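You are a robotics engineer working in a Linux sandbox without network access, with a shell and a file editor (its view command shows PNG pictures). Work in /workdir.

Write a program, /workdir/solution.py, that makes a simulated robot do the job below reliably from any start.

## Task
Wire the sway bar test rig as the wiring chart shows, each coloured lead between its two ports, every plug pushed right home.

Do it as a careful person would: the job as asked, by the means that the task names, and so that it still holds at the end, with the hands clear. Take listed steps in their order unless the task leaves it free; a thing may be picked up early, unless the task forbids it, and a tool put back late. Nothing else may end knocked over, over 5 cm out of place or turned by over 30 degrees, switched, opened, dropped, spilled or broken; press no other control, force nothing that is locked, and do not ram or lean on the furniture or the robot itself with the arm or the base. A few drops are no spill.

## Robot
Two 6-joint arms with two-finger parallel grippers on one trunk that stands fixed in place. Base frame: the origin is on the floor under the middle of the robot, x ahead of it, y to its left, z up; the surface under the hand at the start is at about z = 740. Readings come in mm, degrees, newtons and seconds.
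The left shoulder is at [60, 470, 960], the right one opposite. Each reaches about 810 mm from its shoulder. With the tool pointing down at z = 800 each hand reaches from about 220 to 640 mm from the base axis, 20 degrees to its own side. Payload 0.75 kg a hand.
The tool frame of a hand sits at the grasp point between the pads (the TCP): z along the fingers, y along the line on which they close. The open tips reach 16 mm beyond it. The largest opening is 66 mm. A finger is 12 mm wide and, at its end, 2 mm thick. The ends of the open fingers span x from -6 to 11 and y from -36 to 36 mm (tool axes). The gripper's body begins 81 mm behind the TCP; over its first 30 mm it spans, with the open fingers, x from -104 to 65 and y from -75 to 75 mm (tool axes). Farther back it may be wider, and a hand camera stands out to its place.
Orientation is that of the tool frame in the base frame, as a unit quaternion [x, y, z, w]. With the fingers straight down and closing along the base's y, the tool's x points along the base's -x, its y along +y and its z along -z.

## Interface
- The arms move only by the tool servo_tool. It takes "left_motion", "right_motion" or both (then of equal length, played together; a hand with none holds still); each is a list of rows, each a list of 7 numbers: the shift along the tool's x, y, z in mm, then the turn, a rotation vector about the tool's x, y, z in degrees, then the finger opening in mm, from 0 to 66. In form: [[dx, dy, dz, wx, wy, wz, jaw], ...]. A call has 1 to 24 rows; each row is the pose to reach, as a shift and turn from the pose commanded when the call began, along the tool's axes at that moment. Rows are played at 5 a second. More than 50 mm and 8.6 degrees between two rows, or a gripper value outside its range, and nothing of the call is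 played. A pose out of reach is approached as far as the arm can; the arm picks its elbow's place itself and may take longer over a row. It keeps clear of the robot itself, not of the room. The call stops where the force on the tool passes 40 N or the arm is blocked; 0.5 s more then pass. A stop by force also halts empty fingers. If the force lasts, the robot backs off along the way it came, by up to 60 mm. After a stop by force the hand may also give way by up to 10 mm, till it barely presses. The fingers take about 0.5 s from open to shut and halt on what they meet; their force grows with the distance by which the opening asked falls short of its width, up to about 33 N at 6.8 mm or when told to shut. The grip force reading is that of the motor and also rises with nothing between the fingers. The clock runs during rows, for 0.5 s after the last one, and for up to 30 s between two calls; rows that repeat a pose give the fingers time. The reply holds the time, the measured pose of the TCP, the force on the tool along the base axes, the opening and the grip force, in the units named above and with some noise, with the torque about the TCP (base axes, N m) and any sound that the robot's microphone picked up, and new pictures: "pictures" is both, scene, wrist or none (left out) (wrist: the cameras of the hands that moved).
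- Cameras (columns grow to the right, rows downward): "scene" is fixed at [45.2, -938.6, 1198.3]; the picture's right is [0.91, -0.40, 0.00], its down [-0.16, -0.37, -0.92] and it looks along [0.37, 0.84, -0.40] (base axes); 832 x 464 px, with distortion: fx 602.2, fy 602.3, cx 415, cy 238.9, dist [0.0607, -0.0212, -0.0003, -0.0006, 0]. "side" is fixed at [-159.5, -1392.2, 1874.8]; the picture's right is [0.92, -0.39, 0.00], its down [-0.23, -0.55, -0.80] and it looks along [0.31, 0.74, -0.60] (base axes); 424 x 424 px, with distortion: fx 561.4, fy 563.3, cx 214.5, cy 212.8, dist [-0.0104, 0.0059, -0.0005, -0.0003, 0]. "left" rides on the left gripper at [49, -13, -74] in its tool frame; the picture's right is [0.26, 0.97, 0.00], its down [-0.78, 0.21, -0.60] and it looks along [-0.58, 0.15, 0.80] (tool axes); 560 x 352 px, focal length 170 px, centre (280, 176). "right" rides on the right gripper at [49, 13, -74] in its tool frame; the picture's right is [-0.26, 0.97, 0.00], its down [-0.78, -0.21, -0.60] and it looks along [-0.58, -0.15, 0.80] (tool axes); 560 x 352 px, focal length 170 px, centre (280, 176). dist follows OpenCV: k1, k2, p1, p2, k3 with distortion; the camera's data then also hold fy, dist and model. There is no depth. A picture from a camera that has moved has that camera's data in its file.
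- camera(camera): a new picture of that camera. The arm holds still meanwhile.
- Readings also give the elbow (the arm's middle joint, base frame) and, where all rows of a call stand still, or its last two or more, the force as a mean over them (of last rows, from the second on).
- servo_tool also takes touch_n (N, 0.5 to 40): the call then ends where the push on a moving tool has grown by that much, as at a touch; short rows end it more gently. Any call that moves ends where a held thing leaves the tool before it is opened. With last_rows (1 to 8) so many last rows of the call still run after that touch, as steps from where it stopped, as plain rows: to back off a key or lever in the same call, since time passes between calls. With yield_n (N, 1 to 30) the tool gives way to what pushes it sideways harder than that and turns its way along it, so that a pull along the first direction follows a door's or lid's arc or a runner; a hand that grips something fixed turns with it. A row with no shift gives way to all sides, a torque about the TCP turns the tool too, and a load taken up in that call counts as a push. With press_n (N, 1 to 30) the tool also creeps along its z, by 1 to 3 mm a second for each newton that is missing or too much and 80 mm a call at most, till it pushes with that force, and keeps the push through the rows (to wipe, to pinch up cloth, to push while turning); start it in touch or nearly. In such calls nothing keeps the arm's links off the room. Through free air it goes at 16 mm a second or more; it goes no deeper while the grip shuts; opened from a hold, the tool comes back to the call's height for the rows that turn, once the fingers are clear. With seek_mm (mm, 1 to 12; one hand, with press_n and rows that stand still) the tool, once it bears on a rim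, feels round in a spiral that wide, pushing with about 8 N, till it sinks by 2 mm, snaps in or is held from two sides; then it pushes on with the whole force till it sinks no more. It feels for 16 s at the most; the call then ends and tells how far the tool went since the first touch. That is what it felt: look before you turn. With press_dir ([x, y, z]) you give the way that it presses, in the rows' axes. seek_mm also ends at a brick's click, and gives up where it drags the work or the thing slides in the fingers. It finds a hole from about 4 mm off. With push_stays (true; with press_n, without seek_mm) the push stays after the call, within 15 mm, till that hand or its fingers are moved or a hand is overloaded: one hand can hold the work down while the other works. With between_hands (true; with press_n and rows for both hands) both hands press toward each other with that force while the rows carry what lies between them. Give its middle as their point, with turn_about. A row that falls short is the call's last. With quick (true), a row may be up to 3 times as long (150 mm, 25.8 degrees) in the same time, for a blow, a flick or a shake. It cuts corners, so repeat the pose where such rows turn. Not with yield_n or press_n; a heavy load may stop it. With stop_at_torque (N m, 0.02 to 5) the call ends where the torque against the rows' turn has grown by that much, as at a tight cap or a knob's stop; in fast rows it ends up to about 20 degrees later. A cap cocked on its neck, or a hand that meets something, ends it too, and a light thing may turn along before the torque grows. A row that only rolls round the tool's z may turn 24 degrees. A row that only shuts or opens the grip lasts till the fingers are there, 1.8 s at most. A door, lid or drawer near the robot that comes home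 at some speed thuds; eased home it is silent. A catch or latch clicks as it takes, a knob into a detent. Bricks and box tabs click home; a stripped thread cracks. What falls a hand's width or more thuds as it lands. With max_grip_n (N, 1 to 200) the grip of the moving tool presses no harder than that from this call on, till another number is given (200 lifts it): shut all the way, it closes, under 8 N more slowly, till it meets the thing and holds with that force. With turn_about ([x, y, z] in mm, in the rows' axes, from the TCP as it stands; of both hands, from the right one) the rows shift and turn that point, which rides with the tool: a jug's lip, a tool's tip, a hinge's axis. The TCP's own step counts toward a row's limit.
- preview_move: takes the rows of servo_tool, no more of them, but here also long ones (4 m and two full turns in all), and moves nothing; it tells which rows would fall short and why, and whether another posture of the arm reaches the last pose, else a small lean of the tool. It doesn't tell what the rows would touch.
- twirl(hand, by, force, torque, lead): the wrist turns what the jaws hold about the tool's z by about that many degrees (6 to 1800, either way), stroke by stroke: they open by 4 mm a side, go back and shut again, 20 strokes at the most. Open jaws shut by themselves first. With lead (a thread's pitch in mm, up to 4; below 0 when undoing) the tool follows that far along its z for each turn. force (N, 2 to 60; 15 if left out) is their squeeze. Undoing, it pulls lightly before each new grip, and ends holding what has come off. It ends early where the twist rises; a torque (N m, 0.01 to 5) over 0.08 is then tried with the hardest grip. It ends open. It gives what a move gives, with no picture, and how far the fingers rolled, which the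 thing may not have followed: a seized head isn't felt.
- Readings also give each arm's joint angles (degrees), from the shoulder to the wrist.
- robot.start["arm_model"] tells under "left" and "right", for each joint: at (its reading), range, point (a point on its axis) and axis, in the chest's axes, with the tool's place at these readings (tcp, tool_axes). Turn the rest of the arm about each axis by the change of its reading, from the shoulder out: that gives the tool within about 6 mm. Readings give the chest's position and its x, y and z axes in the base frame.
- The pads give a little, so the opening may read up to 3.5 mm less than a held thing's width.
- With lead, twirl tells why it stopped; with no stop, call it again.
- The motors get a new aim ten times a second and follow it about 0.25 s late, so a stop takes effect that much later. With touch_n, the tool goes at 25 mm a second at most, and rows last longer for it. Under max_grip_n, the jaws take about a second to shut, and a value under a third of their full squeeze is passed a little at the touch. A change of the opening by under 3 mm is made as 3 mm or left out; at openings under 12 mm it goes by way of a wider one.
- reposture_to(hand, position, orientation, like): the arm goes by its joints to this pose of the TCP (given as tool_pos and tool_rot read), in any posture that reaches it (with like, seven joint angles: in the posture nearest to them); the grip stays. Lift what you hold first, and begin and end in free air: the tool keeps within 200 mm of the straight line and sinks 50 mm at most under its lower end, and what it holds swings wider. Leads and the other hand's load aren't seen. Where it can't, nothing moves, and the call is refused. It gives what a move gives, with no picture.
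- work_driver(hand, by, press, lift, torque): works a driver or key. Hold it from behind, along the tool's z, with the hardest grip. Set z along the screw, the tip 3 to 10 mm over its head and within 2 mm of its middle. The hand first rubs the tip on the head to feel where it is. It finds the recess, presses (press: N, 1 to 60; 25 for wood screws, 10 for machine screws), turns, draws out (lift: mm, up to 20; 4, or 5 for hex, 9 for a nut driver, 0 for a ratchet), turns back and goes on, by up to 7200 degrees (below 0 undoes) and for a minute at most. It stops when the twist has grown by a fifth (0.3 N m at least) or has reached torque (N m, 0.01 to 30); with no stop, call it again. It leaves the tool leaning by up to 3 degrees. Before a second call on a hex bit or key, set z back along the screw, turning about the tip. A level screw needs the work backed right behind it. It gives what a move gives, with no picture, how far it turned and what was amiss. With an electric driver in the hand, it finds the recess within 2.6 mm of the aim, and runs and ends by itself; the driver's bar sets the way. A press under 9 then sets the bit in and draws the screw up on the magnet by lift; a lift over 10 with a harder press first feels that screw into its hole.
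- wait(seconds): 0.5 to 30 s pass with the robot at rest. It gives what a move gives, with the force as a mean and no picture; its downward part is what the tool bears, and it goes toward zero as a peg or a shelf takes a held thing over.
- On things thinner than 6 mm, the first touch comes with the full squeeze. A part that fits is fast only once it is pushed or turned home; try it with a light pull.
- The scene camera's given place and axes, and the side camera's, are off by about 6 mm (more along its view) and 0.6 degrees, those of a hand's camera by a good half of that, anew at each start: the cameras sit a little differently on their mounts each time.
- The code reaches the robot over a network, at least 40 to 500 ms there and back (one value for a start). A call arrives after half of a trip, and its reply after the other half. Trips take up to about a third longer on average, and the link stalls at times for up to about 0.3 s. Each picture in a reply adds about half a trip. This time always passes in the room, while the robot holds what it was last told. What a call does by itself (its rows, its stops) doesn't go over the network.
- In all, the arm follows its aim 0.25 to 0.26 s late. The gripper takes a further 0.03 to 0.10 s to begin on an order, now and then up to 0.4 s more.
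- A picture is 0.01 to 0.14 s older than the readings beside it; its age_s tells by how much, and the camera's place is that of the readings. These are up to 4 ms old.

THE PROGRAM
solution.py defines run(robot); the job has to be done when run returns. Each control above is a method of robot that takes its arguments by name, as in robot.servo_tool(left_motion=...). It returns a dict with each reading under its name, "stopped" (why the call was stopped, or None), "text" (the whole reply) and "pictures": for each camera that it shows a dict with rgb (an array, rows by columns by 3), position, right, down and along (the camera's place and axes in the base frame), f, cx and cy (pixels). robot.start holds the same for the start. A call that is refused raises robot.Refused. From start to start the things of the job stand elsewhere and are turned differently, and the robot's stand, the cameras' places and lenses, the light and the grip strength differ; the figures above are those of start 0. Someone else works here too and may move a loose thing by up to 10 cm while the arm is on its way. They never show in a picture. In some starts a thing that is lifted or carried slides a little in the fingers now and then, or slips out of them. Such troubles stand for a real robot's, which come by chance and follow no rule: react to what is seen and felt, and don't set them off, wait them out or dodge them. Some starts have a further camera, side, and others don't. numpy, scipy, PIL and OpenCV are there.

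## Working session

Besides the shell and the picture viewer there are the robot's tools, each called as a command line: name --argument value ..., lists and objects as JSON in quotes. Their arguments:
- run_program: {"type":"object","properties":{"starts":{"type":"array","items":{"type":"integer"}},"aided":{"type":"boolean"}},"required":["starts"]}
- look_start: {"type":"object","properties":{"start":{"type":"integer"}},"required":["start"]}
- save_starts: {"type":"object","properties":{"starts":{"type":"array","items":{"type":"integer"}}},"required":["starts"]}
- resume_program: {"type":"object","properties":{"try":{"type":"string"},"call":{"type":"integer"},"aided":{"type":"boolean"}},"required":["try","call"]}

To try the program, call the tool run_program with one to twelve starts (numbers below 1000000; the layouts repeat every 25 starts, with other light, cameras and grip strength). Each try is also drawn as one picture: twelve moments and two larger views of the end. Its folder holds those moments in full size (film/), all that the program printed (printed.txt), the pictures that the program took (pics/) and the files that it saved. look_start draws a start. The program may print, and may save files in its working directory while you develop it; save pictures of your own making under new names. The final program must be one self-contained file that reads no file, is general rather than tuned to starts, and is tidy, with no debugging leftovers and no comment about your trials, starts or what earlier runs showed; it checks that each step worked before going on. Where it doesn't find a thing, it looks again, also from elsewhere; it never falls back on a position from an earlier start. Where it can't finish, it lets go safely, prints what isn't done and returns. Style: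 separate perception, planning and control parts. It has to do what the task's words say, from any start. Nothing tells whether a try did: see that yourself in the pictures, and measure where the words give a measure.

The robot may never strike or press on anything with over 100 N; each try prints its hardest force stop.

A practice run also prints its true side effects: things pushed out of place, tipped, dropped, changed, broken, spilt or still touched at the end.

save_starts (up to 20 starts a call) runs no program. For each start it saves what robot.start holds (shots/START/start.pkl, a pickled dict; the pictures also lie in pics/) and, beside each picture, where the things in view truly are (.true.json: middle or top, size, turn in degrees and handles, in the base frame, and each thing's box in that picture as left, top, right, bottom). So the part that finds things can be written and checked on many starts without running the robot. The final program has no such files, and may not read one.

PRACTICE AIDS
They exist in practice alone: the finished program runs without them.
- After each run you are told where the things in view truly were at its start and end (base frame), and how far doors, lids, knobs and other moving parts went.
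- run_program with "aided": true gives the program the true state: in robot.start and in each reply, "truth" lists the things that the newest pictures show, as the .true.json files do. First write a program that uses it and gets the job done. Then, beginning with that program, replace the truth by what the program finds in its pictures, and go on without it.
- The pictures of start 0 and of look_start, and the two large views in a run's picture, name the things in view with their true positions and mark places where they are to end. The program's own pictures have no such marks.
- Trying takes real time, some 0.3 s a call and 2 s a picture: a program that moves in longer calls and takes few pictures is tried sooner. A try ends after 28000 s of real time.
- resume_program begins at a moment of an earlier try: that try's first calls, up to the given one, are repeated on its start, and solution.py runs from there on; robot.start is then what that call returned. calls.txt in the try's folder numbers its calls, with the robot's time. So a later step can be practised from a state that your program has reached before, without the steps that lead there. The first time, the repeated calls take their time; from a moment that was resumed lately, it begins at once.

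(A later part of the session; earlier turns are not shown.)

```bash
cd /workdir; python3 dev/clean.py /workdir/solution.py; cp solution.py dev/final_v10.py; wc -l solution.py; grep -n -i "dbg\|pickle\|open(\|truth\|start [0-9]\|trial\|debug" solution.py | head; grep -n "^# [A-Z]" solution.py | head -30; sed -n '/^# Perception: the/,/^# Planning/p' solution.py | head -5; cat src/c_plugs.py src/c_wiring.py | grep -v "dbg("
```

```text
1884 lines
1884 solution.py
18:# Geometry
129:# Perception: pictures, the rig, and how the arms and their cameras truly sit
132:# The rig's frame lies in the middle of its row of sockets, with x pointing into the boxes.
140:# A finger in the tool frame, with y counted outward from its pad: two convex parts, and two straight edges.
365:# Perception: leads and plugs
379:# A plug's frame lies half way between the end of its boot and the tip of its pin, with x along the pin.
678:# Perception: the chart
681:# The chart draws the rig's four boxes to scale, with a white dot for each socket and a coloured line below it.
741:# Planning
1152:# Control
1156:# How far each joint's command has to lead it, going down (first row) and going up, and by how much that may vary.
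1160:# Where a pin feels for its socket, sideways and upward of where that is expected.
1162:# Each push has a force, a sideways sway and a rocking angle; a pin that is pushed straight tends to bind.
1448:# The job
1452:# Hand poses for pictures, for the left arm; the right one mirrors them. Place, heading, tilt:
1454:# Share of the way out to the rig's end, distance from its face, height, heading, tilt, roll:
1458:# Place in the rig's frame, tilt:
1460:# By how much each further round of pictures is taken from elsewhere.
# Perception: the chart
# ======================================================================================

# The chart draws the rig's four boxes to scale, with a white dot for each socket and a coloured line below it.
CHART = Pose((170, 0, 130), turn(27 * Y))
# ======================================================================================
# Perception: leads and plugs
# ======================================================================================

GREYS = {"white", "black"}
COLOURS = ("red", "yellow", "green", "blue", "white", "black")


def rod(start, start_radius, end, end_radius):
    """The corners of a round piece along x."""
    angles = np.radians(np.arange(0, 360, 30))
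    return np.array([[x, radius * np.cos(a), radius * np.sin(a)]
                     for x, radius in ((start, start_radius), (end, end_radius)) for a in angles])


# A plug's frame lies half way between the end of its boot and the tip of its pin, with x along the pin.
PLUG_HALF_WIDTH, PIN_TIP, PIN_LENGTH = 7.0, 28.0, 16.0
PLUG_BODY = np.concatenate([box_corners((-16, 12), (-5.3, 5.3), (-5.3, 5.3)),
                            box_corners((-14.5, 10.5), (-6.8, 6.8), (-5.3, 5.3)),
                            box_corners((-14.5, 10.5), (-5.3, 5.3), (-6.8, 6.8))])
PLUG_BOOT, PLUG_CORD, PLUG_PIN = rod(-28, 2.7, -16, 4.5), rod(-38, 2, -28, 2), rod(12, 2, 27.5, 2)
PLUG_SPACE = box_corners((-34, 28), (-11, 11), (-10, 11))
AROUND_X, AROUND_Y = np.mgrid[-42:17.0, -24:25.0]
SHADE_SHIFT = 1.3 * X  # the shade at a plug's near end makes its colour show so much too far back


def ramp(value, none, full):
    return np.clip((value - none) / (full - none), 0, 1)


def table_height(rig):
    return rig.p[2] - SOCKET_HEIGHT


def at_socket(rig, socket, depth=PIN_LENGTH, roll=0.0):
    """The pose of a plug whose pin is so deep in a socket."""
    return rig @ Pose(SOCKETS[socket] + (depth - PIN_TIP) * X, turn(roll * X))


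def on_bench(points, rig):
    """Whether places lie on the part of the table where leads can be."""
    x, y, _ = np.moveaxis(rig.inverse() @ points, -1, 0)
    return (x > -290) & (x < 110) & (abs(y) < 540)


def behind_rig(points, eye, rig):
    """Whether the rig's boxes hide some places from an eye."""
    points, eye = rig.inverse() @ points, rig.inverse() @ eye
    shares = (RIG_BOUNDS - eye) / (points - eye + 1e-9)[..., None, :]
    enter, leave = shares.min(-2).max(-1), shares.max(-2).min(-1)
    return (enter < leave) & (leave > 0) & (enter < 1)


class View:
    """A picture sorted by colour. `shares` tells for each lead's colour how much of each pixel has it."""

    def __init__(self, picture, rig, solids=()):
        self.picture = picture
        height, width = picture.rgb.shape[:2]
        pixels = np.mgrid[:height, :width][::-1].reshape(2, -1).T
        ground = picture.on_plane(pixels, table_height(rig) * Z, Z).reshape(height, width, 3)
        ahead = (ground - picture.camera.p) @ picture.camera.R[:, 2] > 0
        self.hidden = picture.covered_by([*picture.fingers(), *solids], 1)
        self.hidden |= ~(ahead & on_bench(ground, rig)) | behind_rig(ground, picture.camera.p, rig)
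        self.shares, self.tinted = self._sort(cv2.GaussianBlur(picture.rgb, (0, 0), 0.7), ~self.hidden)
        self.things = np.minimum(sum(self.shares.values()), 1)

    @staticmethod
    def _sort(rgb, shown):
        """Hues are judged against the wood, which cancels the camera's cast and the shadows."""
        hues = rgb[shown] / (rgb[shown][:, 1:2] + 1e-3)
        logs = np.log(rgb / np.median(hues, axis=0) + 4)
        redder, bluer, light = logs[..., 0] - logs[..., 1], logs[..., 2] - logs[..., 1], np.log(rgb.mean(2) + 4)
        wood = shown & (np.hypot(redder, bluer) < 0.07) & (light > np.median(light[shown]) - 0.8)
        weight = wood.astype(np.float32) + 1e-4
        wood_light = np.where(wood, light, np.median(light[shown]))
        light -= cv2.GaussianBlur(wood_light * weight, (0, 0), 11) / cv2.GaussianBlur(weight, (0, 0), 11)
        shares = {"red": ramp(redder, 0.15, 0.6),
                  "yellow": ramp(-bluer, 0.15, 0.55) * ramp(abs(redder), 0.35, 0.25),
                  "green": ramp(-redder - 0.5 * bluer, 0.22, 0.6) * ramp(-redder, 0.25, 0.35) * ramp(bluer, 0.35, 0.2),
                  "blue": ramp(bluer, 0.3, 0.6) * ramp(-redder, 0.15, 0.25)}
        plain = 1 - cv2.dilate(np.max(list(shares.values()), axis=0), np.ones((5, 5), np.uint8))
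        grey = ramp(0.8 * bluer - 0.45 * redder, 0.04, 0.16)
        shares["white"] = plain * grey * ramp(light, -0.3, -0.1)
        shares["black"] = plain * np.maximum(grey * ramp(light, -0.15, -0.35), ramp(light, -0.6, -1.0))
        return {colour: np.float32(share * shown) for colour, share in shares.items()}, np.float32(1 - plain)

    def telling(self, colour):
        """How far each pixel can tell whether a thing of this colour lies there, since nothing else covers it."""
        covered = np.maximum(self.things - self.shares[colour], self.tinted * (colour in GREYS))
        return np.float32(~self.hidden * (1 - covered.clip(0, 1)))

    def at(self, image, places):
        """What an image of this view has at a list or a grid of places; 0 outside of it."""
        pixels = self.picture.project(places)
        return self.picture.sample(np.float32(image), pixels if pixels.ndim == 3 else pixels[None])

    def metal_at_pin(self, plug):
        """How much of a plug's pin shows in a grey that is not its lead's colour."""
        greys = sum(self.shares[grey] for grey in GREYS - {plug.colour})
        return self.at(greys, plug.pose @ box_corners(range(17, 27), (-1, 0, 1), [0])).mean()

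    def shows_well(self, pose):
        """Whether a plug at this pose would show whole, and steeply from above."""
        body, offset = pose @ PLUG_BODY, self.picture.camera.p - pose.p
        in_view = length(offset) < 1.4 * offset[2] and self.picture.shows(self.picture.project(body), 10).all()
        return in_view and self.at(self.hidden, body).max() == 0

    def from_above(self, image, xs, ys, height):
        """An image of this view, laid on a level grid."""
        return self.at(image, np.dstack([*np.meshgrid(xs, ys, indexing="ij"), np.full((len(xs), len(ys)), height)]))


class Outline:
    """Compares a plug's outline, at poses near a given one, with the pixels of its colour in a view.

    The pixels of a twin, a second plug of that colour at a known pose, are left out.
    """

    def __init__(self, view, colour, pose, reach=38.0, twin=None):
        self.picture = view.picture
        region = self.picture.covered_by([pose @ box_corners((-reach, reach), (-reach / 2, reach / 2), (-12, 12))])
        rows, columns = np.nonzero(region)
        self.scale = self.picture.focal / length(pose.p - self.picture.camera.p)
        self.pixels = np.c_[columns, rows].astype(np.float32)
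        self.share, self.weight = view.shares[colour][region], view.telling(colour)[region]
        self.least_body_share = 0.6 if colour == "black" else 0.85  # the gloss on a black plug hides its colour
        if twin is not None:
            self.weight = self.weight * (self.distance(twin) > 1.5)

    def distance(self, pose, parts=(PLUG_BODY, PLUG_BOOT, PLUG_CORD)):
        """How many pixels each pixel lies outside the outline."""
        distances = []
        for part in parts:
            corners = cv2.convexHull(self.picture.project(pose @ part).astype(np.float32))[:, 0]
            normals = unit(np.roll(corners, -1, axis=0) - corners)[:, ::-1] * np.float32([1, -1])
            distances.append((normals @ self.pixels.T - (corners * normals).sum(1)[:, None]).max(0))
        return np.min(distances, axis=0)

    def misfit(self, *poses, bleed=0.0):
        """`bleed` is by how many pixels the colour spreads beyond the plugs."""
        distance = np.min([self.distance(pose) for pose in poses], axis=0).astype(float)
        return self.weight * (ramp(distance - bleed, 1.2, -1.2) - self.share)

    def judge(self, pose):
        """The match, about 1 for a true plug and 0 for none, and the area (mm2) of the body that shows."""
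        distance = self.distance(pose) / self.scale
        body = self.weight * (self.distance(pose, [PLUG_BODY]) < -0.5)
        boot = self.weight * (self.distance(pose, [PLUG_BOOT, PLUG_CORD]) < -0.5) * (body == 0)
        rim = self.weight * (distance > 1.5) * (distance < 5)
        body_share, boot_share, rim_share = (part @ self.share / (part.sum() + 3) for part in (body, boot, rim))
        match = 0.25 * boot_share - 0.5 * max(0, self.least_body_share - body_share)
        alone, on_its_cord = 0.75 * body_share - rim_share, 0.55 * body_share - 0.25 * rim_share
        return match + max(alone, on_its_cord), body.sum() / self.scale ** 2


def fit_plug(outline, pose, spread):
    """Refines a plug's pose. `spread` tells how far it may be off: shifts along and turns about its axes."""
    spread = np.array(spread, float)
    free = np.flatnonzero(spread)

    def moved(values):
        change = np.zeros(6)
        change[free] = values[:-1] - 100
        return pose @ Pose(change[:3], turn(change[3:]))

    def misfit(values):
        return np.r_[outline.misfit(moved(values), bleed=values[-1] - 100), (values - 100) / np.r_[spread[free], 1]]

    return moved(least_squares(misfit, np.full(len(free) + 1, 100.0), diff_step=1e-3, max_nfev=12, xtol=1e-4).x)


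@dataclass
class Plug:
    colour: str
    pose: Pose
    match: float = 1.0
    area: float = 0.0
    clutter: np.ndarray = None

    @property
    def likely(self):
        return self.match > 0.6 and self.area > 100

    @property
    def trust(self):
        return self.match * min(self.area / 350, 1) ** 0.5


def clutter_around(view, colour, pose):
    """How much of other things shows on a plug and beside it, at AROUND_X by AROUND_Y in its frame."""
    own = view.picture.covered_by([pose @ part for part in (PLUG_BODY, PLUG_BOOT, PLUG_CORD, PLUG_PIN)], 3)
    others = np.where(own, sum(share for name, share in view.shares.items()
                               if name != colour and {name, colour} != GREYS), view.things)
    heights = np.where(abs(AROUND_Y) <= PLUG_HALF_WIDTH, PLUG_HALF_WIDTH, -4.0)
    return view.at(others, pose @ np.dstack([AROUND_X, AROUND_Y, heights]))


def follow_cord(view, plug):
    """Places along a plug's cord as far as it shows.

    Each has a pose with x toward the plug, the way from the plug's middle, and how much hides or crowds the cord there.
    """
    step, bends, own = 6.0, np.radians([0, 10, -10, 22, -22]), view.shares[plug.colour]
    gain = own + 0.4 * (1 - view.telling(plug.colour)) - 0.45
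    ways, angles, scores = plug.pose @ [[[-30, 0, -3]]], np.radians([plug.pose.heading + 180]), np.zeros(1)
    for _ in range(24):
        angles = angles[:, None] + bends
        ends = ways[:, -1:] + step * np.dstack([np.cos(angles), np.sin(angles), 0 * angles])
        scores = scores[:, None] + view.at(gain, ends) - 3 * bends ** 2
        best = np.unravel_index(np.argsort(-scores, axis=None)[:150], scores.shape)
        ways, angles, scores = np.concatenate([ways[best[0]], ends[best][:, None]], 1), angles[best], scores[best]
    way, places, xs = ways[0], [], range(-9, 10, 3)
    for i in range(1, np.cumsum(view.at(gain, way)).argmax()):
        place = lying(way[i], np.degrees(np.arctan2(*(way[i - 1] - way[i + 1])[1::-1])))
        beside = view.at(view.things + view.hidden, place @ box_corners(xs, (-14, -11, -8, 8, 11, 14), [0])).mean()
        along = view.at(view.things - own, place @ box_corners(xs, range(-6, 7, 2), [0])).mean()
        places.append((place, 30 + step * i, 1 - view.at(own, way[i - 1:i + 2]).min() + 4 * (beside + along)))
    return places


def thick_places(view, colour, rig):
    """The middles of the patches of a colour on the table that are thicker than a cord."""
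    camera, height = view.picture.camera.p, table_height(rig) + PLUG_HALF_WIDTH
    reach = 1.6 * (camera[2] - height)
    xs, ys = (np.arange(middle - reach, middle + reach) for middle in camera[:2])
    disc = cv2.getStructuringElement(cv2.MORPH_ELLIPSE, (11, 11)).astype(np.float32)
    thick, telling = (cv2.filter2D(view.from_above(image, xs, ys, height), -1, disc / disc.sum())
                      for image in (view.shares[colour], view.telling(colour)))
    middles = cv2.GaussianBlur(thick, (0, 0), 4) * (thick > 0.62 * np.maximum(telling, 0.6))
    places = [np.array([xs[i], ys[j], height])
              for i, j in np.argwhere((middles == ndimage.maximum_filter(middles, 13)) & (middles > 0))]
    return [place for place in places if length(place - camera) < 2 * (camera[2] - height)]


def plug_at(view, colour, place, twin=None):
    """The plug that fits the pixels round a place best; where its two ends look alike, the pin's metal decides."""
    guesses = [lying(place, heading) @ Pose(on * X) for heading in range(0, 360, 15) for on in (2, -7, 11)]
    around = Outline(view, colour, guesses[0], 60, twin)
    guess, plugs = min(guesses, key=lambda pose: length(around.misfit(pose))), []
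    for start in (guess, guess @ Pose(-4 * X, turn(180 * Z))):
        pose = fit_plug(Outline(view, colour, start, twin=twin), start, (10, 10, 0, 0, 0, 30))
        plugs.append(Plug(colour, pose, *Outline(view, colour, pose, twin=twin).judge(pose)))
    return max(plugs, key=lambda plug: (plug.likely, plug.trust + 0.2 * view.metal_at_pin(plug)))


def pair_at(view, place, plug):
    """The two plugs, side by side, that fit the pixels round a place better than a doubtful single one, or None."""
    around = Outline(view, plug.colour, plug.pose, 80)
    guesses = [[lying(place, heading) @ Pose((2 + side * stagger, side * 8, 0)) for side in (1, -1)]
               for heading in range(0, 360, 15) for stagger in (0, 4, -4, 8, -8)]
    guess = min(guesses, key=lambda poses: length(around.misfit(*poses)))
    if length(around.misfit(*guess)) > length(around.misfit(plug.pose)):
        return None
    first, second = (Plug(plug.colour, pose) for pose in guess)
    for _ in range(3):
        first, second = second, plug_at(view, plug.colour, first.pose @ (-2 * X), twin=second.pose)
    pair = distinct([first, second])
    return pair if len(pair) == 2 and all(one.match > 0.72 and one.area > 200 for one in pair) else None


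def find_plugs(view, colour, rig):
    """The plugs of one colour that lie on the table in a view. Two that lie close together show as one patch."""
    found = []
    for place in thick_places(view, colour, rig):
        plug = plug_at(view, colour, place)
        doubtful = plug.match < 0.8 and plug.area > 200
        found += (pair_at(view, place, plug) if doubtful else None) or [plug]
    return distinct([replace(plug, pose=plug.pose @ Pose(SHADE_SHIFT), clutter=clutter_around(view, colour, plug.pose))
                     for plug in found if plug.likely])


def distinct(plugs):
    """The plugs, best first, without those that lie where a better one does."""
    kept = []
    for plug in sorted(plugs, key=lambda plug: -plug.trust):
        if all(length(plug.pose.p - other.pose.p) > 12 for other in kept):
            kept.append(plug)
    return kept


def find_again(view, plug, rig):
    """A plug as another view shows it, or None where it doesn't show at about its pose."""
    for other in find_plugs(view, plug.colour, rig):
        if length(other.pose.p - plug.pose.p) < 12 and other.pose.R[:, 0] @ plug.pose.R[:, 0] > 0.7:
            return other
    return None


def find_cord(view, colour, tool):
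    """A tool pose for gripping a cord, shifted sideways to where the cord shows; None where it doesn't."""
    offsets = np.arange(-20, 21.0)
    places = tool @ box_corners(range(-6, 7, 2), offsets, [13]).reshape(-1, len(offsets), 3)
    shares = ndimage.gaussian_filter1d(view.at(view.shares[colour], places).mean(0), 1)
    best = np.argmax(shares - abs(offsets) / 100)
    return tool @ Pose(offsets[best] * Y) if shares[best] > 0.3 else None


def seated_depth(view, colour, rig, socket):
    """How deep the pin of a plug of this colour sticks in a socket, or None where that doesn't show well."""
    outline = Outline(view, colour, at_socket(rig, socket, PIN_LENGTH / 2))
    pose = min((at_socket(rig, socket, depth) for depth in range(0, 22, 2)), key=lambda p: length(outline.misfit(p)))
    pose = fit_plug(outline, pose, (5, 0.3, 0, 0, 0, 0.5))
    depth, (match, area) = (rig.inverse() @ pose @ (PIN_TIP * X + SHADE_SHIFT))[0], outline.judge(pose)
    return depth if match > 0.7 and area > 150 else None


def ring_shows(picture, rig, socket):
    """Whether a socket's ring shows whole, which it does not behind a plug that is home."""
    rings = find_rings(picture, rig, SOCKET_Y[socket], reach=(24, 24))
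    return any(named == socket for named, _ in name_rings_by_place(picture, rings, rig, tolerance=6))


# ======================================================================================
# Perception: the chart
# ======================================================================================

# The chart draws the rig's four boxes to scale, with a white dot for each socket and a coloured line below it.
CHART = Pose((170, 0, 130), turn(27 * Y))
CHART_BOXES = ((0, 1), (2, 5), (6, 9), (10, 11))
INK_HUES = {"red": (-0.82, 0.38, 0.44), "yellow": (-0.52, -0.29, 0.81),
            "green": (0.46, -0.81, 0.35), "blue": (0.58, 0.21, -0.79)}


def name_ink(ink):
    """The colour of an ink that takes these shares of red, green and blue from the paper."""
    hue = ink - ink.mean()
    if length(hue) > 0.05:
        return max(INK_HUES, key=lambda colour: hue @ INK_HUES[colour])
    return "black" if ink.mean() > 0.32 else "white"


def draw_boxes(scale):
    """The chart's boxes and dots at so many pixels to a mm of the rig, and the pixels of the dots."""
    def pixel(y, z):
        return np.rint(scale * np.c_[345 - y, 78 - z + 0 * y]).astype(int)

    drawing, dots = np.ones(pixel(-345, -22)[0, ::-1], np.float32), pixel(SOCKET_Y, 0)
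    for first, last in CHART_BOXES:
        corners = pixel(SOCKET_Y[first] + 30, 69)[0], pixel(SOCKET_Y[last] - 30, -16)[0]
        cv2.rectangle(drawing, *(corner.tolist() for corner in corners), 0.3 if first else 0.5, -1)
    for dot in dots:
        cv2.circle(drawing, dot.tolist(), round(9 * scale), 1.0, -1)
    return cv2.GaussianBlur(drawing, (0, 0), 3 * scale), dots


def best_match(image, pattern):
    """How well a pattern matches where it does best, and its corner's pixel there."""
    grain = np.float32(5 * (np.indices(image.shape).sum(0) % 2))  # keeps blank parts from matching anything
    _, score, _, corner = cv2.minMaxLoc(cv2.matchTemplate(image + grain, pattern, cv2.TM_CCOEFF_NORMED))
    return score, np.array(corner)


def read_chart(picture, rig):
    """The colour that the chart gives each socket, or None where the picture leaves a doubt."""
    zs, ys = np.mgrid[220:-120:-1.0, 330:-330:-1.0]
    board = picture.sample(picture.rgb, picture.project(rig @ CHART @ np.dstack([0 * ys, ys, zs])))
    board = cv2.copyMakeBorder(cv2.GaussianBlur(board, (0, 0), 0.8), *[20] * 4, cv2.BORDER_CONSTANT)
    grey = board.mean(2)
    scale = max(np.arange(0.36, 0.75, 0.01), key=lambda scale: best_match(grey, draw_boxes(scale)[0])[0])
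    drawing, dots = draw_boxes(scale)
    score, corner = best_match(grey, drawing)
    if score < 0.5 or corner.min() < 8 or (corner + drawing.shape[::-1] > np.array(grey.shape[::-1]) - 15).any():
        return None
    colours = []
    for first, last in CHART_BOXES:
        top, left, right = round(52 * scale), dots[first, 0] - round(40 * scale), dots[last, 0] + round(40 * scale)
        near = grey[corner[1] + top - 6:corner[1] + len(drawing) + 6, corner[0] + left - 8:corner[0] + right + 8]
        shift = best_match(near, drawing[top:, left:right])[1] - (8, 6)
        for column, row in dots[first:last + 1] + corner + shift + (0, round(25 * scale)):
            strip = board[row - 1:row + 2, column - round(22 * scale):column + round(22 * scale) + 1].mean(0)
            inks = 1 - strip / (np.percentile(strip, 85, axis=0) + 1)
            colours.append(name_ink(max(inks[len(inks) // 2 - 4:len(inks) // 2 + 5], key=np.sum)))
    return colours if sorted(colours) == sorted(2 * COLOURS) else None
```

run_program --starts '[24,175,201,177,178,179,180,181,182,184,186,147]'

```text
start 24: the program ran to its end; ended at 1158 s after 644 calls; force stops 0; side effects: none; picture: runs/037_start24/film.png
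truly, at the start (base frame, mm): red test lead middle [314.0, 25.0, 743.0]; red plug middle [426.0, 96.0, 747.0], turned -70.0 degrees; red plug middle [445.0, 43.0, 747.0], turned -70.0 degrees; yellow test lead middle [399.0, 303.0, 743.0]; yellow plug middle [532.0, 305.0, 747.0], turned -101.0 degrees; yellow plug middle [521.0, 250.0, 747.0], turned -101.0 degrees; black test lead middle [358.0, -120.0, 743.0]; black plug middle [489.0, -100.0, 747.0], turned -93.0 degrees; black plug middle [485.0, -156.0, 747.0], turned -93.0 degrees; white test lead middle [380.0, -42.0, 743.0]; white plug middle [509.0, -11.0, 747.0], turned -89.0 degrees; white plug middle [510.0, -67.0, 747.0], turned -89.0 degrees; blue test lead middle [270.0, -364.0, 744.0]; blue plug middle [402.0, -390.0, 747.0], turned -113.0 degrees; blue plug middle [375.0, -440.0, 747.0], turned -112.0 degrees; green test lead middle [349.0, -330.0, 743.0]
truly, at the end (base frame, mm): red test lead middle [402.0, 139.0, 756.0]; red plug middle [528.0, 200.0, 776.0], turned -90.0 degrees; red plug middle [528.0, 75.0, 776.0], turned -90.0 degrees; yellow test lead middle [425.0, 8.0, 761.0]; yellow plug middle [528.0, 155.0, 776.0], turned -90.0 degrees; yellow plug middle [528.0, -140.0, 776.0], turned -90.0 degrees; black test lead middle [406.0, -102.0, 754.0]; black plug middle [528.0, -15.0, 776.0], turned -90.0 degrees; black plug middle [528.0, -185.0, 776.0], turned -90.0 degrees; white test lead middle [418.0, -99.0, 757.0]; white plug middle [528.0, 30.0, 776.0], turned -90.0 degrees; white plug middle [528.0, -230.0, 776.0], turned -90.0 degrees; blue test lead middle [402.0, -336.0, 758.0]; blue plug middle [528.0, -275.0, 776.0], turned -90.0 degrees; blue plug middle [528.0, -400.0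, 776.0], turned -90.0 degrees; green test lead middle [427.0, -207.0, 759.0]
All six leads are wired as the chart shows, and all twelve plugs have snapped home.

start 175: the program ran to its end; ended at 1071 s after 552 calls; force stops 0; side effects: none; picture: runs/037_start175/film.png
truly, at the start (base frame, mm): red test lead middle [307.0, 10.0, 743.0]; red plug middle [414.0, 90.0, 747.0], turned -65.0 degrees; red plug middle [437.0, 38.0, 747.0], turned -65.0 degrees; yellow test lead middle [324.0, 208.0, 743.0]; yellow plug middle [450.0, 249.0, 747.0], turned -84.0 degrees; yellow plug middle [456.0, 193.0, 747.0], turned -84.0 degrees; black test lead middle [353.0, -103.0, 744.0]; black plug middle [489.0, -122.0, 747.0], turned -109.0 degrees; black plug middle [460.0, -171.0, 747.0], turned -108.0 degrees; white test lead middle [291.0, -89.0, 744.0]; white plug middle [405.0, -30.0, 747.0], turned -72.0 degrees; white plug middle [426.0, -79.0, 747.0], turned -83.0 degrees; blue test lead middle [406.0, -517.0, 743.0]; blue plug middle [511.0, -435.0, 747.0], turned -64.0 degrees; blue plug middle [535.0, -486.0, 747.0], turned -64.0 degrees; green test lead middle [364.0, -349.0, 743.0]
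truly, at the end (base frame, mm): red test lead middle [402.0, 139.0, 756.0]; red plug middle [528.0, 200.0, 776.0], turned -90.0 degrees; red plug middle [528.0, 75.0, 776.0], turned -90.0 degrees; yellow test lead middle [425.0, 8.0, 761.0]; yellow plug middle [528.0, 155.0, 776.0], turned -90.0 degrees; yellow plug middle [528.0, -140.0, 776.0], turned -91.0 degrees; black test lead middle [406.0, -102.0, 755.0]; black plug middle [528.0, -15.0, 776.0], turned -90.0 degrees; black plug middle [528.0, -185.0, 776.0], turned -90.0 degrees; white test lead middle [418.0, -99.0, 757.0]; white plug middle [528.0, 30.0, 776.0], turned -90.0 degrees; white plug middle [528.0, -230.0, 776.0], turned -90.0 degrees; blue test lead middle [402.0, -335.0, 757.0]; blue plug middle [528.0, -275.0, 776.0], turned -90.0 degrees; blue plug middle [528.0, -400.0, 776.0], turned -91.0 degrees; green test lead middle [426.0, -207.0, 760.0]
All six leads are wired as the chart shows, and all twelve plugs have snapped home.

start 201: the program ran to its end; ended at 1251 s after 674 calls; force stops 0; side effects: none; picture: runs/037_start201/film.png
truly, at the start (base frame, mm): red test lead middle [291.0, 69.0, 743.0]; red plug middle [420.0, 103.0, 747.0], turned -87.0 degrees; red plug middle [422.0, 47.0, 747.0], turned -87.0 degrees; yellow test lead middle [395.0, 266.0, 743.0]; yellow plug middle [525.0, 293.0, 747.0], turned -90.0 degrees; yellow plug middle [525.0, 237.0, 747.0], turned -90.0 degrees; black test lead middle [354.0, -187.0, 743.0]; black plug middle [485.0, -165.0, 747.0], turned -93.0 degrees; black plug middle [483.0, -221.0, 747.0], turned -93.0 degrees; white test lead middle [292.0, -100.0, 743.0]; white plug middle [404.0, -29.0, 747.0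], turned -70.0 degrees; white plug middle [423.0, -81.0, 747.0], turned -70.0 degrees; blue test lead middle [308.0, -380.0, 743.0]; blue plug middle [440.0, -385.0, 747.0], turned -104.0 degrees; blue plug middle [426.0, -439.0, 747.0], turned -104.0 degrees; green test lead middle [377.0, -309.0, 743.0]
truly, at the end (base frame, mm): red test lead middle [402.0, 138.0, 756.0]; red plug middle [528.0, 200.0, 776.0], turned -90.0 degrees; red plug middle [528.0, 75.0, 776.0], turned -90.0 degrees; yellow test lead middle [425.0, 8.0, 762.0]; yellow plug middle [528.0, 155.0, 776.0], turned -90.0 degrees; yellow plug middle [528.0, -140.0, 776.0], turned -91.0 degrees; black test lead middle [405.0, -100.0, 757.0]; black plug middle [528.0, -15.0, 776.0], turned -90.0 degrees; black plug middle [528.0, -185.0, 776.0], turned -90.0 degrees; white test lead middle [426.0, -84.0, 758.0]; white plug middle [528.0, 30.0, 776.0], turned -90.0 degrees; white plug middle [528.0, -230.0, 776.0], turned -90.0 degrees; blue test lead middle [402.0, -335.0, 757.0]; blue plug middle [528.0, -275.0, 776.0], turned -90.0 degrees; blue plug middle [528.0, -400.0, 776.0], turned -90.0 degrees; green test lead middle [426.0, -205.0, 758.0]
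All six leads are wired as the chart shows, and all twelve plugs have snapped home.

start 177: the program ran to its end; ended at 1148 s after 630 calls; force stops 0; side effects: none; picture: runs/037_start177/film.png
truly, at the start (base frame, mm): red test lead middle [320.0, 57.0, 744.0]; red plug middle [443.0, 119.0, 747.0], turned -74.0 degrees; red plug middle [447.0, 66.0, 747.0], turned -73.0 degrees; yellow test lead middle [333.0, 138.0, 743.0]; yellow plug middle [434.0, 223.0, 747.0], turned -61.0 degrees; yellow plug middle [462.0, 175.0, 747.0], turned -61.0 degrees; black test lead middle [345.0, -65.0, 744.0]; black plug middle [464.0, -121.0, 747.0], turned -127.0 degrees; black plug middle [432.0, -166.0, 747.0], turned -128.0 degrees; white test lead middle [295.0, -9.0, 744.0]; white plug middle [417.0, 11.0, 747.0], turned -94.0 degrees; white plug middle [431.0, -22.0, 747.0], turned -88.0 degrees; blue test lead middle [347.0, -435.0, 743.0]; blue plug middle [477.0, -410.0, 747.0], turned -91.0 degrees; blue plug middle [476.0, -466.0, 747.0], turned -91.0 degrees; green test lead middle [384.0, -318.0, 743.0]
truly, at the end (base frame, mm): red test lead middle [402.0, 132.0, 756.0]; red plug middle [528.0, 200.0, 776.0], turned -90.0 degrees; red plug middle [528.0, 75.0, 776.0], turned -90.0 degrees; yellow test lead middle [425.0, 8.0, 762.0]; yellow plug middle [528.0, 155.0, 776.0], turned -90.0 degrees; yellow plug middle [528.0, -140.0, 776.0], turned -90.0 degrees; black test lead middle [406.0, -98.0, 755.0]; black plug middle [528.0, -15.0, 776.0], turned -90.0 degrees; black plug middle [528.0, -185.0, 776.0], turned -90.0 degrees; white test lead middle [419.0, -98.0, 756.0]; white plug middle [528.0, 30.0, 776.0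], turned -90.0 degrees; white plug middle [528.0, -230.0, 776.0], turned -90.0 degrees; blue test lead middle [402.0, -335.0, 757.0]; blue plug middle [528.0, -275.0, 776.0], turned -90.0 degrees; blue plug middle [528.0, -400.0, 776.0], turned -90.0 degrees; green test lead middle [426.0, -207.0, 759.0]
Looking again, since the black plug does not show from close by.
All six leads are wired as the chart shows, and all twelve plugs have snapped home.

start 178: the program ran to its end; ended at 1225 s after 563 calls; force stops 0; side effects: none; picture: runs/037_start178/film.png
truly, at the start (base frame, mm): red test lead middle [360.0, 5.0, 743.0]; red plug middle [465.0, 86.0, 747.0], turned -65.0 degrees; red plug middle [489.0, 35.0, 747.0], turned -65.0 degrees; yellow test lead middle [368.0, 304.0, 743.0]; yellow plug middle [501.0, 293.0, 747.0], turned -107.0 degrees; yellow plug middle [485.0, 239.0, 747.0], turned -107.0 degrees; black test lead middle [359.0, -123.0, 744.0]; black plug middle [487.0, -160.0, 747.0], turned -118.0 degrees; black plug middle [459.0, -209.0, 747.0], turned -118.0 degrees; white test lead middle [331.0, -90.0, 743.0]; white plug middle [452.0, -38.0, 747.0], turned -78.0 degrees; white plug middle [464.0, -90.0, 747.0], turned -80.0 degrees; blue test lead middle [371.0, -357.0, 744.0]; blue plug middle [494.0, -408.0, 747.0], turned -121.0 degrees; blue plug middle [462.0, -454.0, 747.0], turned -127.0 degrees; green test lead middle [365.0, -371.0, 745.0]
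truly, at the end (base frame, mm): red test lead middle [402.0, 139.0, 756.0]; red plug middle [528.0, 200.0, 776.0], turned -90.0 degrees; red plug middle [528.0, 75.0, 776.0], turned -90.0 degrees; yellow test lead middle [425.0, 8.0, 761.0]; yellow plug middle [528.0, 155.0, 776.0], turned -90.0 degrees; yellow plug middle [528.0, -140.0, 776.0], turned -90.0 degrees; black test lead middle [406.0, -97.0, 755.0]; black plug middle [528.0, -15.0, 776.0], turned -90.0 degrees; black plug middle [528.0, -185.0, 776.0], turned -90.0 degrees; white test lead middle [419.0, -100.0, 755.0]; white plug middle [528.0, 30.0, 776.0], turned -89.0 degrees; white plug middle [528.0, -230.0, 776.0], turned -90.0 degrees; blue test lead middle [414.0, -302.0, 757.0]; blue plug middle [528.0, -275.0, 776.0], turned -90.0 degrees; blue plug middle [528.0, -400.0, 776.0], turned -90.0 degrees; green test lead middle [430.0, -205.0, 759.0]
All six leads are wired as the chart shows, and all twelve plugs have snapped home.

start 179: the program ran to its end; ended at 1146 s after 657 calls; force stops 0; side effects: none; picture: runs/037_start179/film.png
truly, at the start (base frame, mm): red test lead middle [287.0, 100.0, 743.0]; red plug middle [424.0, 114.0, 747.0], turned -94.0 degrees; red plug middle [409.0, 71.0, 747.0], turned -89.0 degrees; yellow test lead middle [282.0, 197.0, 743.0]; yellow plug middle [408.0, 238.0, 747.0], turned -84.0 degrees; yellow plug middle [414.0, 182.0, 747.0], turned -84.0 degrees; black test lead middle [347.0, -104.0, 743.0]; black plug middle [477.0, -132.0, 747.0], turned -114.0 degrees; black plug middle [454.0, -183.0, 747.0], turned -114.0 degrees; white test lead middle [296.0, 22.0, 743.0]; white plug middle [426.0, -4.0, 747.0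], turned -112.0 degrees; white plug middle [405.0, -52.0, 747.0], turned -116.0 degrees; blue test lead middle [318.0, -409.0, 743.0]; blue plug middle [449.0, -388.0, 747.0], turned -93.0 degrees; blue plug middle [446.0, -444.0, 747.0], turned -93.0 degrees; green test lead middle [305.0, -286.0, 743.0]
truly, at the end (base frame, mm): red test lead middle [440.0, 79.0, 765.0]; red plug middle [528.0, 200.0, 776.0], turned -89.0 degrees; red plug middle [528.0, 75.0, 776.0], turned -90.0 degrees; yellow test lead middle [431.0, 19.0, 760.0]; yellow plug middle [528.0, 155.0, 776.0], turned -90.0 degrees; yellow plug middle [528.0, -140.0, 776.0], turned -91.0 degrees; black test lead middle [406.0, -102.0, 754.0]; black plug middle [528.0, -15.0, 776.0], turned -90.0 degrees; black plug middle [528.0, -185.0, 776.0], turned -90.0 degrees; white test lead middle [419.0, -101.0, 757.0]; white plug middle [528.0, 30.0, 776.0], turned -90.0 degrees; white plug middle [528.0, -230.0, 776.0], turned -90.0 degrees; blue test lead middle [402.0, -335.0, 757.0]; blue plug middle [528.0, -275.0, 776.0], turned -90.0 degrees; blue plug middle [528.0, -400.0, 776.0], turned -90.0 degrees; green test lead middle [426.0, -208.0, 760.0]
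All six leads are wired as the chart shows, and all twelve plugs have snapped home.

start 180: the program ran to its end; ended at 1283 s after 650 calls; force stops 0; side effects: none; picture: runs/037_start180/film.png
truly, at the start (base frame, mm): red test lead middle [291.0, 151.0, 744.0]; red plug middle [426.0, 123.0, 747.0], turned -112.0 degrees; red plug middle [394.0, 75.0, 747.0], turned -112.0 degrees; yellow test lead middle [268.0, 132.0, 744.0]; yellow plug middle [371.0, 224.0, 747.0], turned -57.0 degrees; yellow plug middle [391.0, 168.0, 747.0], turned -60.0 degrees; black test lead middle [335.0, -92.0, 743.0]; black plug middle [457.0, -144.0, 747.0], turned -121.0 degrees; black plug middle [425.0, -189.0, 747.0], turned -127.0 degrees; white test lead middle [282.0, -16.0, 744.0]; white plug middle [416.0, 2.0, 747.0], turned -97.0 degrees; white plug middle [406.0, -60.0, 747.0], turned -93.0 degrees; blue test lead middle [269.0, -368.0, 743.0]; blue plug middle [402.0, -384.0, 747.0], turned -112.0 degrees; blue plug middle [381.0, -436.0, 747.0], turned -112.0 degrees; green test lead middle [295.0, -275.0, 743.0]
truly, at the end (base frame, mm): red test lead middle [402.0, 136.0, 756.0]; red plug middle [528.0, 200.0, 776.0], turned -90.0 degrees; red plug middle [528.0, 75.0, 776.0], turned -90.0 degrees; yellow test lead middle [426.0, 6.0, 757.0]; yellow plug middle [528.0, 155.0, 776.0], turned -90.0 degrees; yellow plug middle [528.0, -140.0, 776.0], turned -90.0 degrees; black test lead middle [406.0, -98.0, 754.0]; black plug middle [528.0, -15.0, 776.0], turned -90.0 degrees; black plug middle [528.0, -185.0, 776.0], turned -90.0 degrees; white test lead middle [451.0, -106.0, 770.0]; white plug middle [528.0, 30.0,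 776.0], turned -90.0 degrees; white plug middle [528.0, -230.0, 776.0], turned -90.0 degrees; blue test lead middle [402.0, -337.0, 757.0]; blue plug middle [528.0, -275.0, 776.0], turned -90.0 degrees; blue plug middle [528.0, -400.0, 776.0], turned -90.0 degrees; green test lead middle [427.0, -207.0, 759.0]
Looking again, since the black plug does not show from close by.
All six leads are wired as the chart shows, and all twelve plugs have snapped home.

start 181: the program ran to its end; ended at 1581 s after 726 calls; force stops 0; side effects: none; picture: runs/037_start181/film.png
truly, at the start (base frame, mm): red test lead middle [321.0, 58.0, 744.0]; red plug middle [451.0, 92.0, 747.0], turned -87.0 degrees; red plug middle [450.0, 36.0, 747.0], turned -90.0 degrees; yellow test lead middle [321.0, 234.0, 743.0]; yellow plug middle [451.0, 207.0, 747.0], turned -114.0 degrees; yellow plug middle [428.0, 155.0, 747.0], turned -114.0 degrees; black test lead middle [334.0, -218.0, 743.0]; black plug middle [449.0, -153.0, 747.0], turned -73.0 degrees; black plug middle [466.0, -207.0, 747.0], turned -73.0 degrees; white test lead middle [299.0, -8.0, 744.0]; white plug middle [424.0, -3.0, 747.0], turned -101.0 degrees; white plug middle [429.0, -54.0, 747.0], turned -98.0 degrees; blue test lead middle [328.0, -510.0, 743.0]; blue plug middle [420.0, -415.0, 747.0], turned -56.0 degrees; blue plug middle [451.0, -461.0, 747.0], turned -56.0 degrees; green test lead middle [367.0, -352.0, 743.0]
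truly, at the end (base frame, mm): red test lead middle [418.0, 92.0, 760.0]; red plug middle [528.0, 200.0, 776.0], turned -89.0 degrees; red plug middle [528.0, 75.0, 776.0], turned -89.0 degrees; yellow test lead middle [425.0, 13.0, 762.0]; yellow plug middle [528.0, 155.0, 776.0], turned -90.0 degrees; yellow plug middle [528.0, -140.0, 776.0], turned -91.0 degrees; black test lead middle [406.0, -96.0, 755.0]; black plug middle [528.0, -15.0, 776.0], turned -90.0 degrees; black plug middle [528.0, -185.0, 776.0], turned -90.0 degrees; white test lead middle [418.0, -98.0, 757.0]; white plug middle [528.0, 30.0, 776.0], turned -90.0 degrees; white plug middle [528.0, -230.0, 776.0], turned -90.0 degrees; blue test lead middle [402.0, -334.0, 757.0]; blue plug middle [528.0, -275.0, 776.0], turned -90.0 degrees; blue plug middle [528.0, -400.0, 776.0], turned -90.0 degrees; green test lead middle [427.0, -207.0, 759.0]
All six leads are wired as the chart shows, and all twelve plugs have snapped home.

start 182: the program ran to its end; ended at 1019 s after 567 calls; force stops 0; side effects: none; picture: runs/037_start182/film.png
truly, at the start (base frame, mm): red test lead middle [364.0, 108.0, 743.0]; red plug middle [495.0, 131.0, 747.0], turned -92.0 degrees; red plug middle [493.0, 75.0, 747.0], turned -92.0 degrees; yellow test lead middle [369.0, 245.0, 743.0]; yellow plug middle [496.0, 284.0, 747.0], turned -85.0 degrees; yellow plug middle [501.0, 229.0, 747.0], turned -85.0 degrees; black test lead middle [319.0, -170.0, 758.0]; black plug middle [449.0, -164.0, 747.0], turned -175.0 degrees; black plug middle [438.0, -221.0, 747.0], turned -63.0 degrees; white test lead middle [329.0, -106.0, 743.0]; white plug middle [443.0, -41.0, 747.0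], turned -74.0 degrees; white plug middle [462.0, -94.0, 747.0], turned -76.0 degrees; blue test lead middle [351.0, -456.0, 743.0]; blue plug middle [467.0, -393.0, 747.0], turned -74.0 degrees; blue plug middle [483.0, -447.0, 747.0], turned -74.0 degrees; green test lead middle [373.0, -343.0, 743.0]
truly, at the end (base frame, mm): red test lead middle [402.0, 134.0, 756.0]; red plug middle [528.0, 200.0, 776.0], turned -90.0 degrees; red plug middle [528.0, 75.0, 776.0], turned -90.0 degrees; yellow test lead middle [425.0, 8.0, 761.0]; yellow plug middle [528.0, 155.0, 776.0], turned -90.0 degrees; yellow plug middle [528.0, -140.0, 776.0], turned -90.0 degrees; black test lead middle [406.0, -100.0, 755.0]; black plug middle [528.0, -15.0, 776.0], turned -90.0 degrees; black plug middle [528.0, -185.0, 776.0], turned -90.0 degrees; white test lead middle [419.0, -99.0, 755.0]; white plug middle [528.0, 30.0, 776.0], turned -89.0 degrees; white plug middle [528.0, -230.0, 776.0], turned -90.0 degrees; blue test lead middle [402.0, -335.0, 757.0]; blue plug middle [528.0, -275.0, 776.0], turned -90.0 degrees; blue plug middle [528.0, -400.0, 776.0], turned -90.0 degrees; green test lead middle [427.0, -207.0, 759.0]
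All six leads are wired as the chart shows, and all twelve plugs have snapped home.

start 184: the program ran to its end; ended at 1175 s after 620 calls; force stops 0; side effects: none; picture: runs/037_start184/film.png
truly, at the start (base frame, mm): red test lead middle [376.0, 113.0, 743.0]; red plug middle [505.0, 83.0, 747.0], turned -115.0 degrees; red plug middle [481.0, 32.0, 747.0], turned -117.0 degrees; yellow test lead middle [320.0, 209.0, 743.0]; yellow plug middle [461.0, 188.0, 747.0], turned -107.0 degrees; yellow plug middle [428.0, 168.0, 747.0], turned -92.0 degrees; black test lead middle [371.0, -179.0, 743.0]; black plug middle [501.0, -153.0, 747.0], turned -91.0 degrees; black plug middle [500.0, -209.0, 747.0], turned -91.0 degrees; white test lead middle [372.0, -19.0, 743.0]; white plug middle [505.0, -26.0, 747.0], turned -105.0 degrees; white plug middle [490.0, -80.0, 747.0], turned -106.0 degrees; blue test lead middle [336.0, -452.0, 744.0]; blue plug middle [463.0, -411.0, 747.0], turned -83.0 degrees; blue plug middle [467.0, -467.0, 747.0], turned -87.0 degrees; green test lead middle [329.0, -372.0, 743.0]
truly, at the end (base frame, mm): red test lead middle [402.0, 139.0, 756.0]; red plug middle [528.0, 200.0, 776.0], turned -90.0 degrees; red plug middle [528.0, 75.0, 776.0], turned -90.0 degrees; yellow test lead middle [425.0, 6.0, 761.0]; yellow plug middle [528.0, 155.0, 776.0], turned -90.0 degrees; yellow plug middle [528.0, -140.0, 776.0], turned -90.0 degrees; black test lead middle [406.0, -97.0, 755.0]; black plug middle [528.0, -15.0, 776.0], turned -90.0 degrees; black plug middle [528.0, -185.0, 776.0], turned -90.0 degrees; white test lead middle [419.0, -100.0, 757.0]; white plug middle [528.0, 30.0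, 776.0], turned -89.0 degrees; white plug middle [528.0, -230.0, 776.0], turned -90.0 degrees; blue test lead middle [402.0, -335.0, 757.0]; blue plug middle [528.0, -275.0, 776.0], turned -90.0 degrees; blue plug middle [528.0, -400.0, 776.0], turned -90.0 degrees; green test lead middle [426.0, -207.0, 759.0]
Looking again, since the yellow plug was not gripped well.
All six leads are wired as the chart shows, and all twelve plugs have snapped home.

start 186: the program ran to its end; ended at 1012 s after 597 calls; force stops 0; side effects: none; picture: runs/037_start186/film.png
truly, at the start (base frame, mm): red test lead middle [378.0, 42.0, 744.0]; red plug middle [502.0, 81.0, 747.0], turned -87.0 degrees; red plug middle [505.0, 25.0, 747.0], turned -87.0 degrees; yellow test lead middle [298.0, 105.0, 743.0]; yellow plug middle [428.0, 131.0, 747.0], turned -90.0 degrees; yellow plug middle [428.0, 75.0, 747.0], turned -90.0 degrees; black test lead middle [324.0, -92.0, 743.0]; black plug middle [446.0, -144.0, 747.0], turned -125.0 degrees; black plug middle [414.0, -190.0, 747.0], turned -125.0 degrees; white test lead middle [284.0, 20.0, 743.0]; white plug middle [417.0, 19.0, 747.0], turned -102.0 degrees; white plug middle [405.0, -36.0, 747.0], turned -102.0 degrees; blue test lead middle [403.0, -484.0, 743.0]; blue plug middle [508.0, -403.0, 747.0], turned -65.0 degrees; blue plug middle [532.0, -453.0, 747.0], turned -65.0 degrees; green test lead middle [310.0, -310.0, 743.0]
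truly, at the end (base frame, mm): red test lead middle [410.0, 101.0, 757.0]; red plug middle [528.0, 200.0, 776.0], turned -90.0 degrees; red plug middle [528.0, 75.0, 776.0], turned -90.0 degrees; yellow test lead middle [425.0, 8.0, 760.0]; yellow plug middle [528.0, 155.0, 776.0], turned -90.0 degrees; yellow plug middle [528.0, -140.0, 776.0], turned -90.0 degrees; black test lead middle [406.0, -99.0, 754.0]; black plug middle [528.0, -15.0, 776.0], turned -90.0 degrees; black plug middle [528.0, -185.0, 776.0], turned -90.0 degrees; white test lead middle [454.0, -107.0, 770.0]; white plug middle [528.0, 30.0, 776.0], turned -90.0 degrees; white plug middle [528.0, -230.0, 776.0], turned -90.0 degrees; blue test lead middle [402.0, -335.0, 757.0]; blue plug middle [528.0, -275.0, 776.0], turned -90.0 degrees; blue plug middle [528.0, -400.0, 776.0], turned -90.0 degrees; green test lead middle [427.0, -207.0, 758.0]
All six leads are wired as the chart shows, and all twelve plugs have snapped home.

start 147: the program ran to its end; ended at 1934 s after 1056 calls; force stops 2, the hardest at 43 N; side effects: none; picture: runs/037_start147/film.png
truly, at the start (base frame, mm): red test lead middle [342.0, 299.0, 744.0]; red plug middle [485.0, 301.0, 747.0], turned -96.0 degrees; red plug middle [449.0, 238.0, 747.0], turned -97.0 degrees; yellow test lead middle [339.0, 331.0, 745.0]; yellow plug middle [455.0, 403.0, 747.0], turned -68.0 degrees; yellow plug middle [465.0, 351.0, 747.0], turned -65.0 degrees; black test lead middle [382.0, 16.0, 743.0]; black plug middle [491.0, 90.0, 747.0], turned -68.0 degrees; black plug middle [512.0, 38.0, 747.0], turned -68.0 degrees; white test lead middle [309.0, 188.0, 743.0]; white plug middle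 [442.0, 194.0, 747.0], turned -99.0 degrees; white plug middle [432.0, 139.0, 747.0], turned -99.0 degrees; blue test lead middle [292.0, -123.0, 745.0]; blue plug middle [416.0, -170.0, 747.0], turned -125.0 degrees; blue plug middle [386.0, -219.0, 747.0], turned -121.0 degrees; green test lead middle [350.0, -140.0, 743.0]
truly, at the end (base frame, mm): red test lead middle [447.0, 299.0, 760.0]; red plug middle [528.0, 400.0, 776.0], turned -90.0 degrees; red plug middle [528.0, 275.0, 776.0], turned -90.0 degrees; yellow test lead middle [451.0, 215.0, 763.0]; yellow plug middle [528.0, 355.0, 776.0], turned -90.0 degrees; yellow plug middle [528.0, 60.0, 776.0], turned -91.0 degrees; black test lead middle [406.0, 102.0, 754.0]; black plug middle [528.0, 185.0, 776.0], turned -90.0 degrees; black plug middle [528.0, 15.0, 776.0], turned -91.0 degrees; white test lead middle [418.0, 100.0, 758.0]; white plug middle [528.0, 230.0, 776.0], turned -90.0 degrees; white plug middle [528.0, -30.0, 776.0], turned -90.0 degrees; blue test lead middle [402.0, -137.0, 757.0]; blue plug middle [528.0, -75.0, 776.0], turned -90.0 degrees; blue plug middle [528.0, -200.0, 776.0], turned -90.0 degrees; green test lead middle [426.0, -8.0, 761.0]
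Looking again, since the yellow plug does not show from close by.
Looking again, since the arm was stopped on its way.
Looking again, since the arm was stopped on its way.
Looking again, since the arm was stopped on its way.
All six leads are wired as the chart shows, and all twelve plugs have snapped home.
```

```bash
cd /workdir; cmp solution.py dev/final_v10.py && echo same; ls runs/037_start24 | head; ls runs/037_start24/pics | tail -4; python3 - <<'P'
import glob,os,json,cv2,numpy as np
rows=[]
for n in (24,175,201,177,178,179,180,181,182,184,186,147):
    fs=sorted(glob.glob(f'runs/037_start{n}/pics/*.png'),key=lambda f:int(os.path.basename(f).split('_')[0]))[-12:]
    if 'left' in fs[0]: fs=fs[::-1]          # order: socket 11 ... 0
    pair=[]
    for f in (fs[6],fs[1]):
        im=cv2.imread(f)[::-1,::-1][95:300,130:430].copy(); im=cv2.resize(im,None,fx=1.3,fy=1.3,interpolation=cv2.INTER_CUBIC)
        cv2.putText(im,str(n),(4,20),0,.7,(255,0,255),2); pair.append(im)
    rows.append(np.hstack(pair))
cv2.imwrite('pics/final_green.png',np.vstack([np.hstack(rows[i:i+2]) for i in range(0,12,2)]))
P
```

```text
same
calls.txt
film
film.png
pics
printed.txt
solution.py
694_left.json
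694_left.png
696_left.json
696_left.png
```

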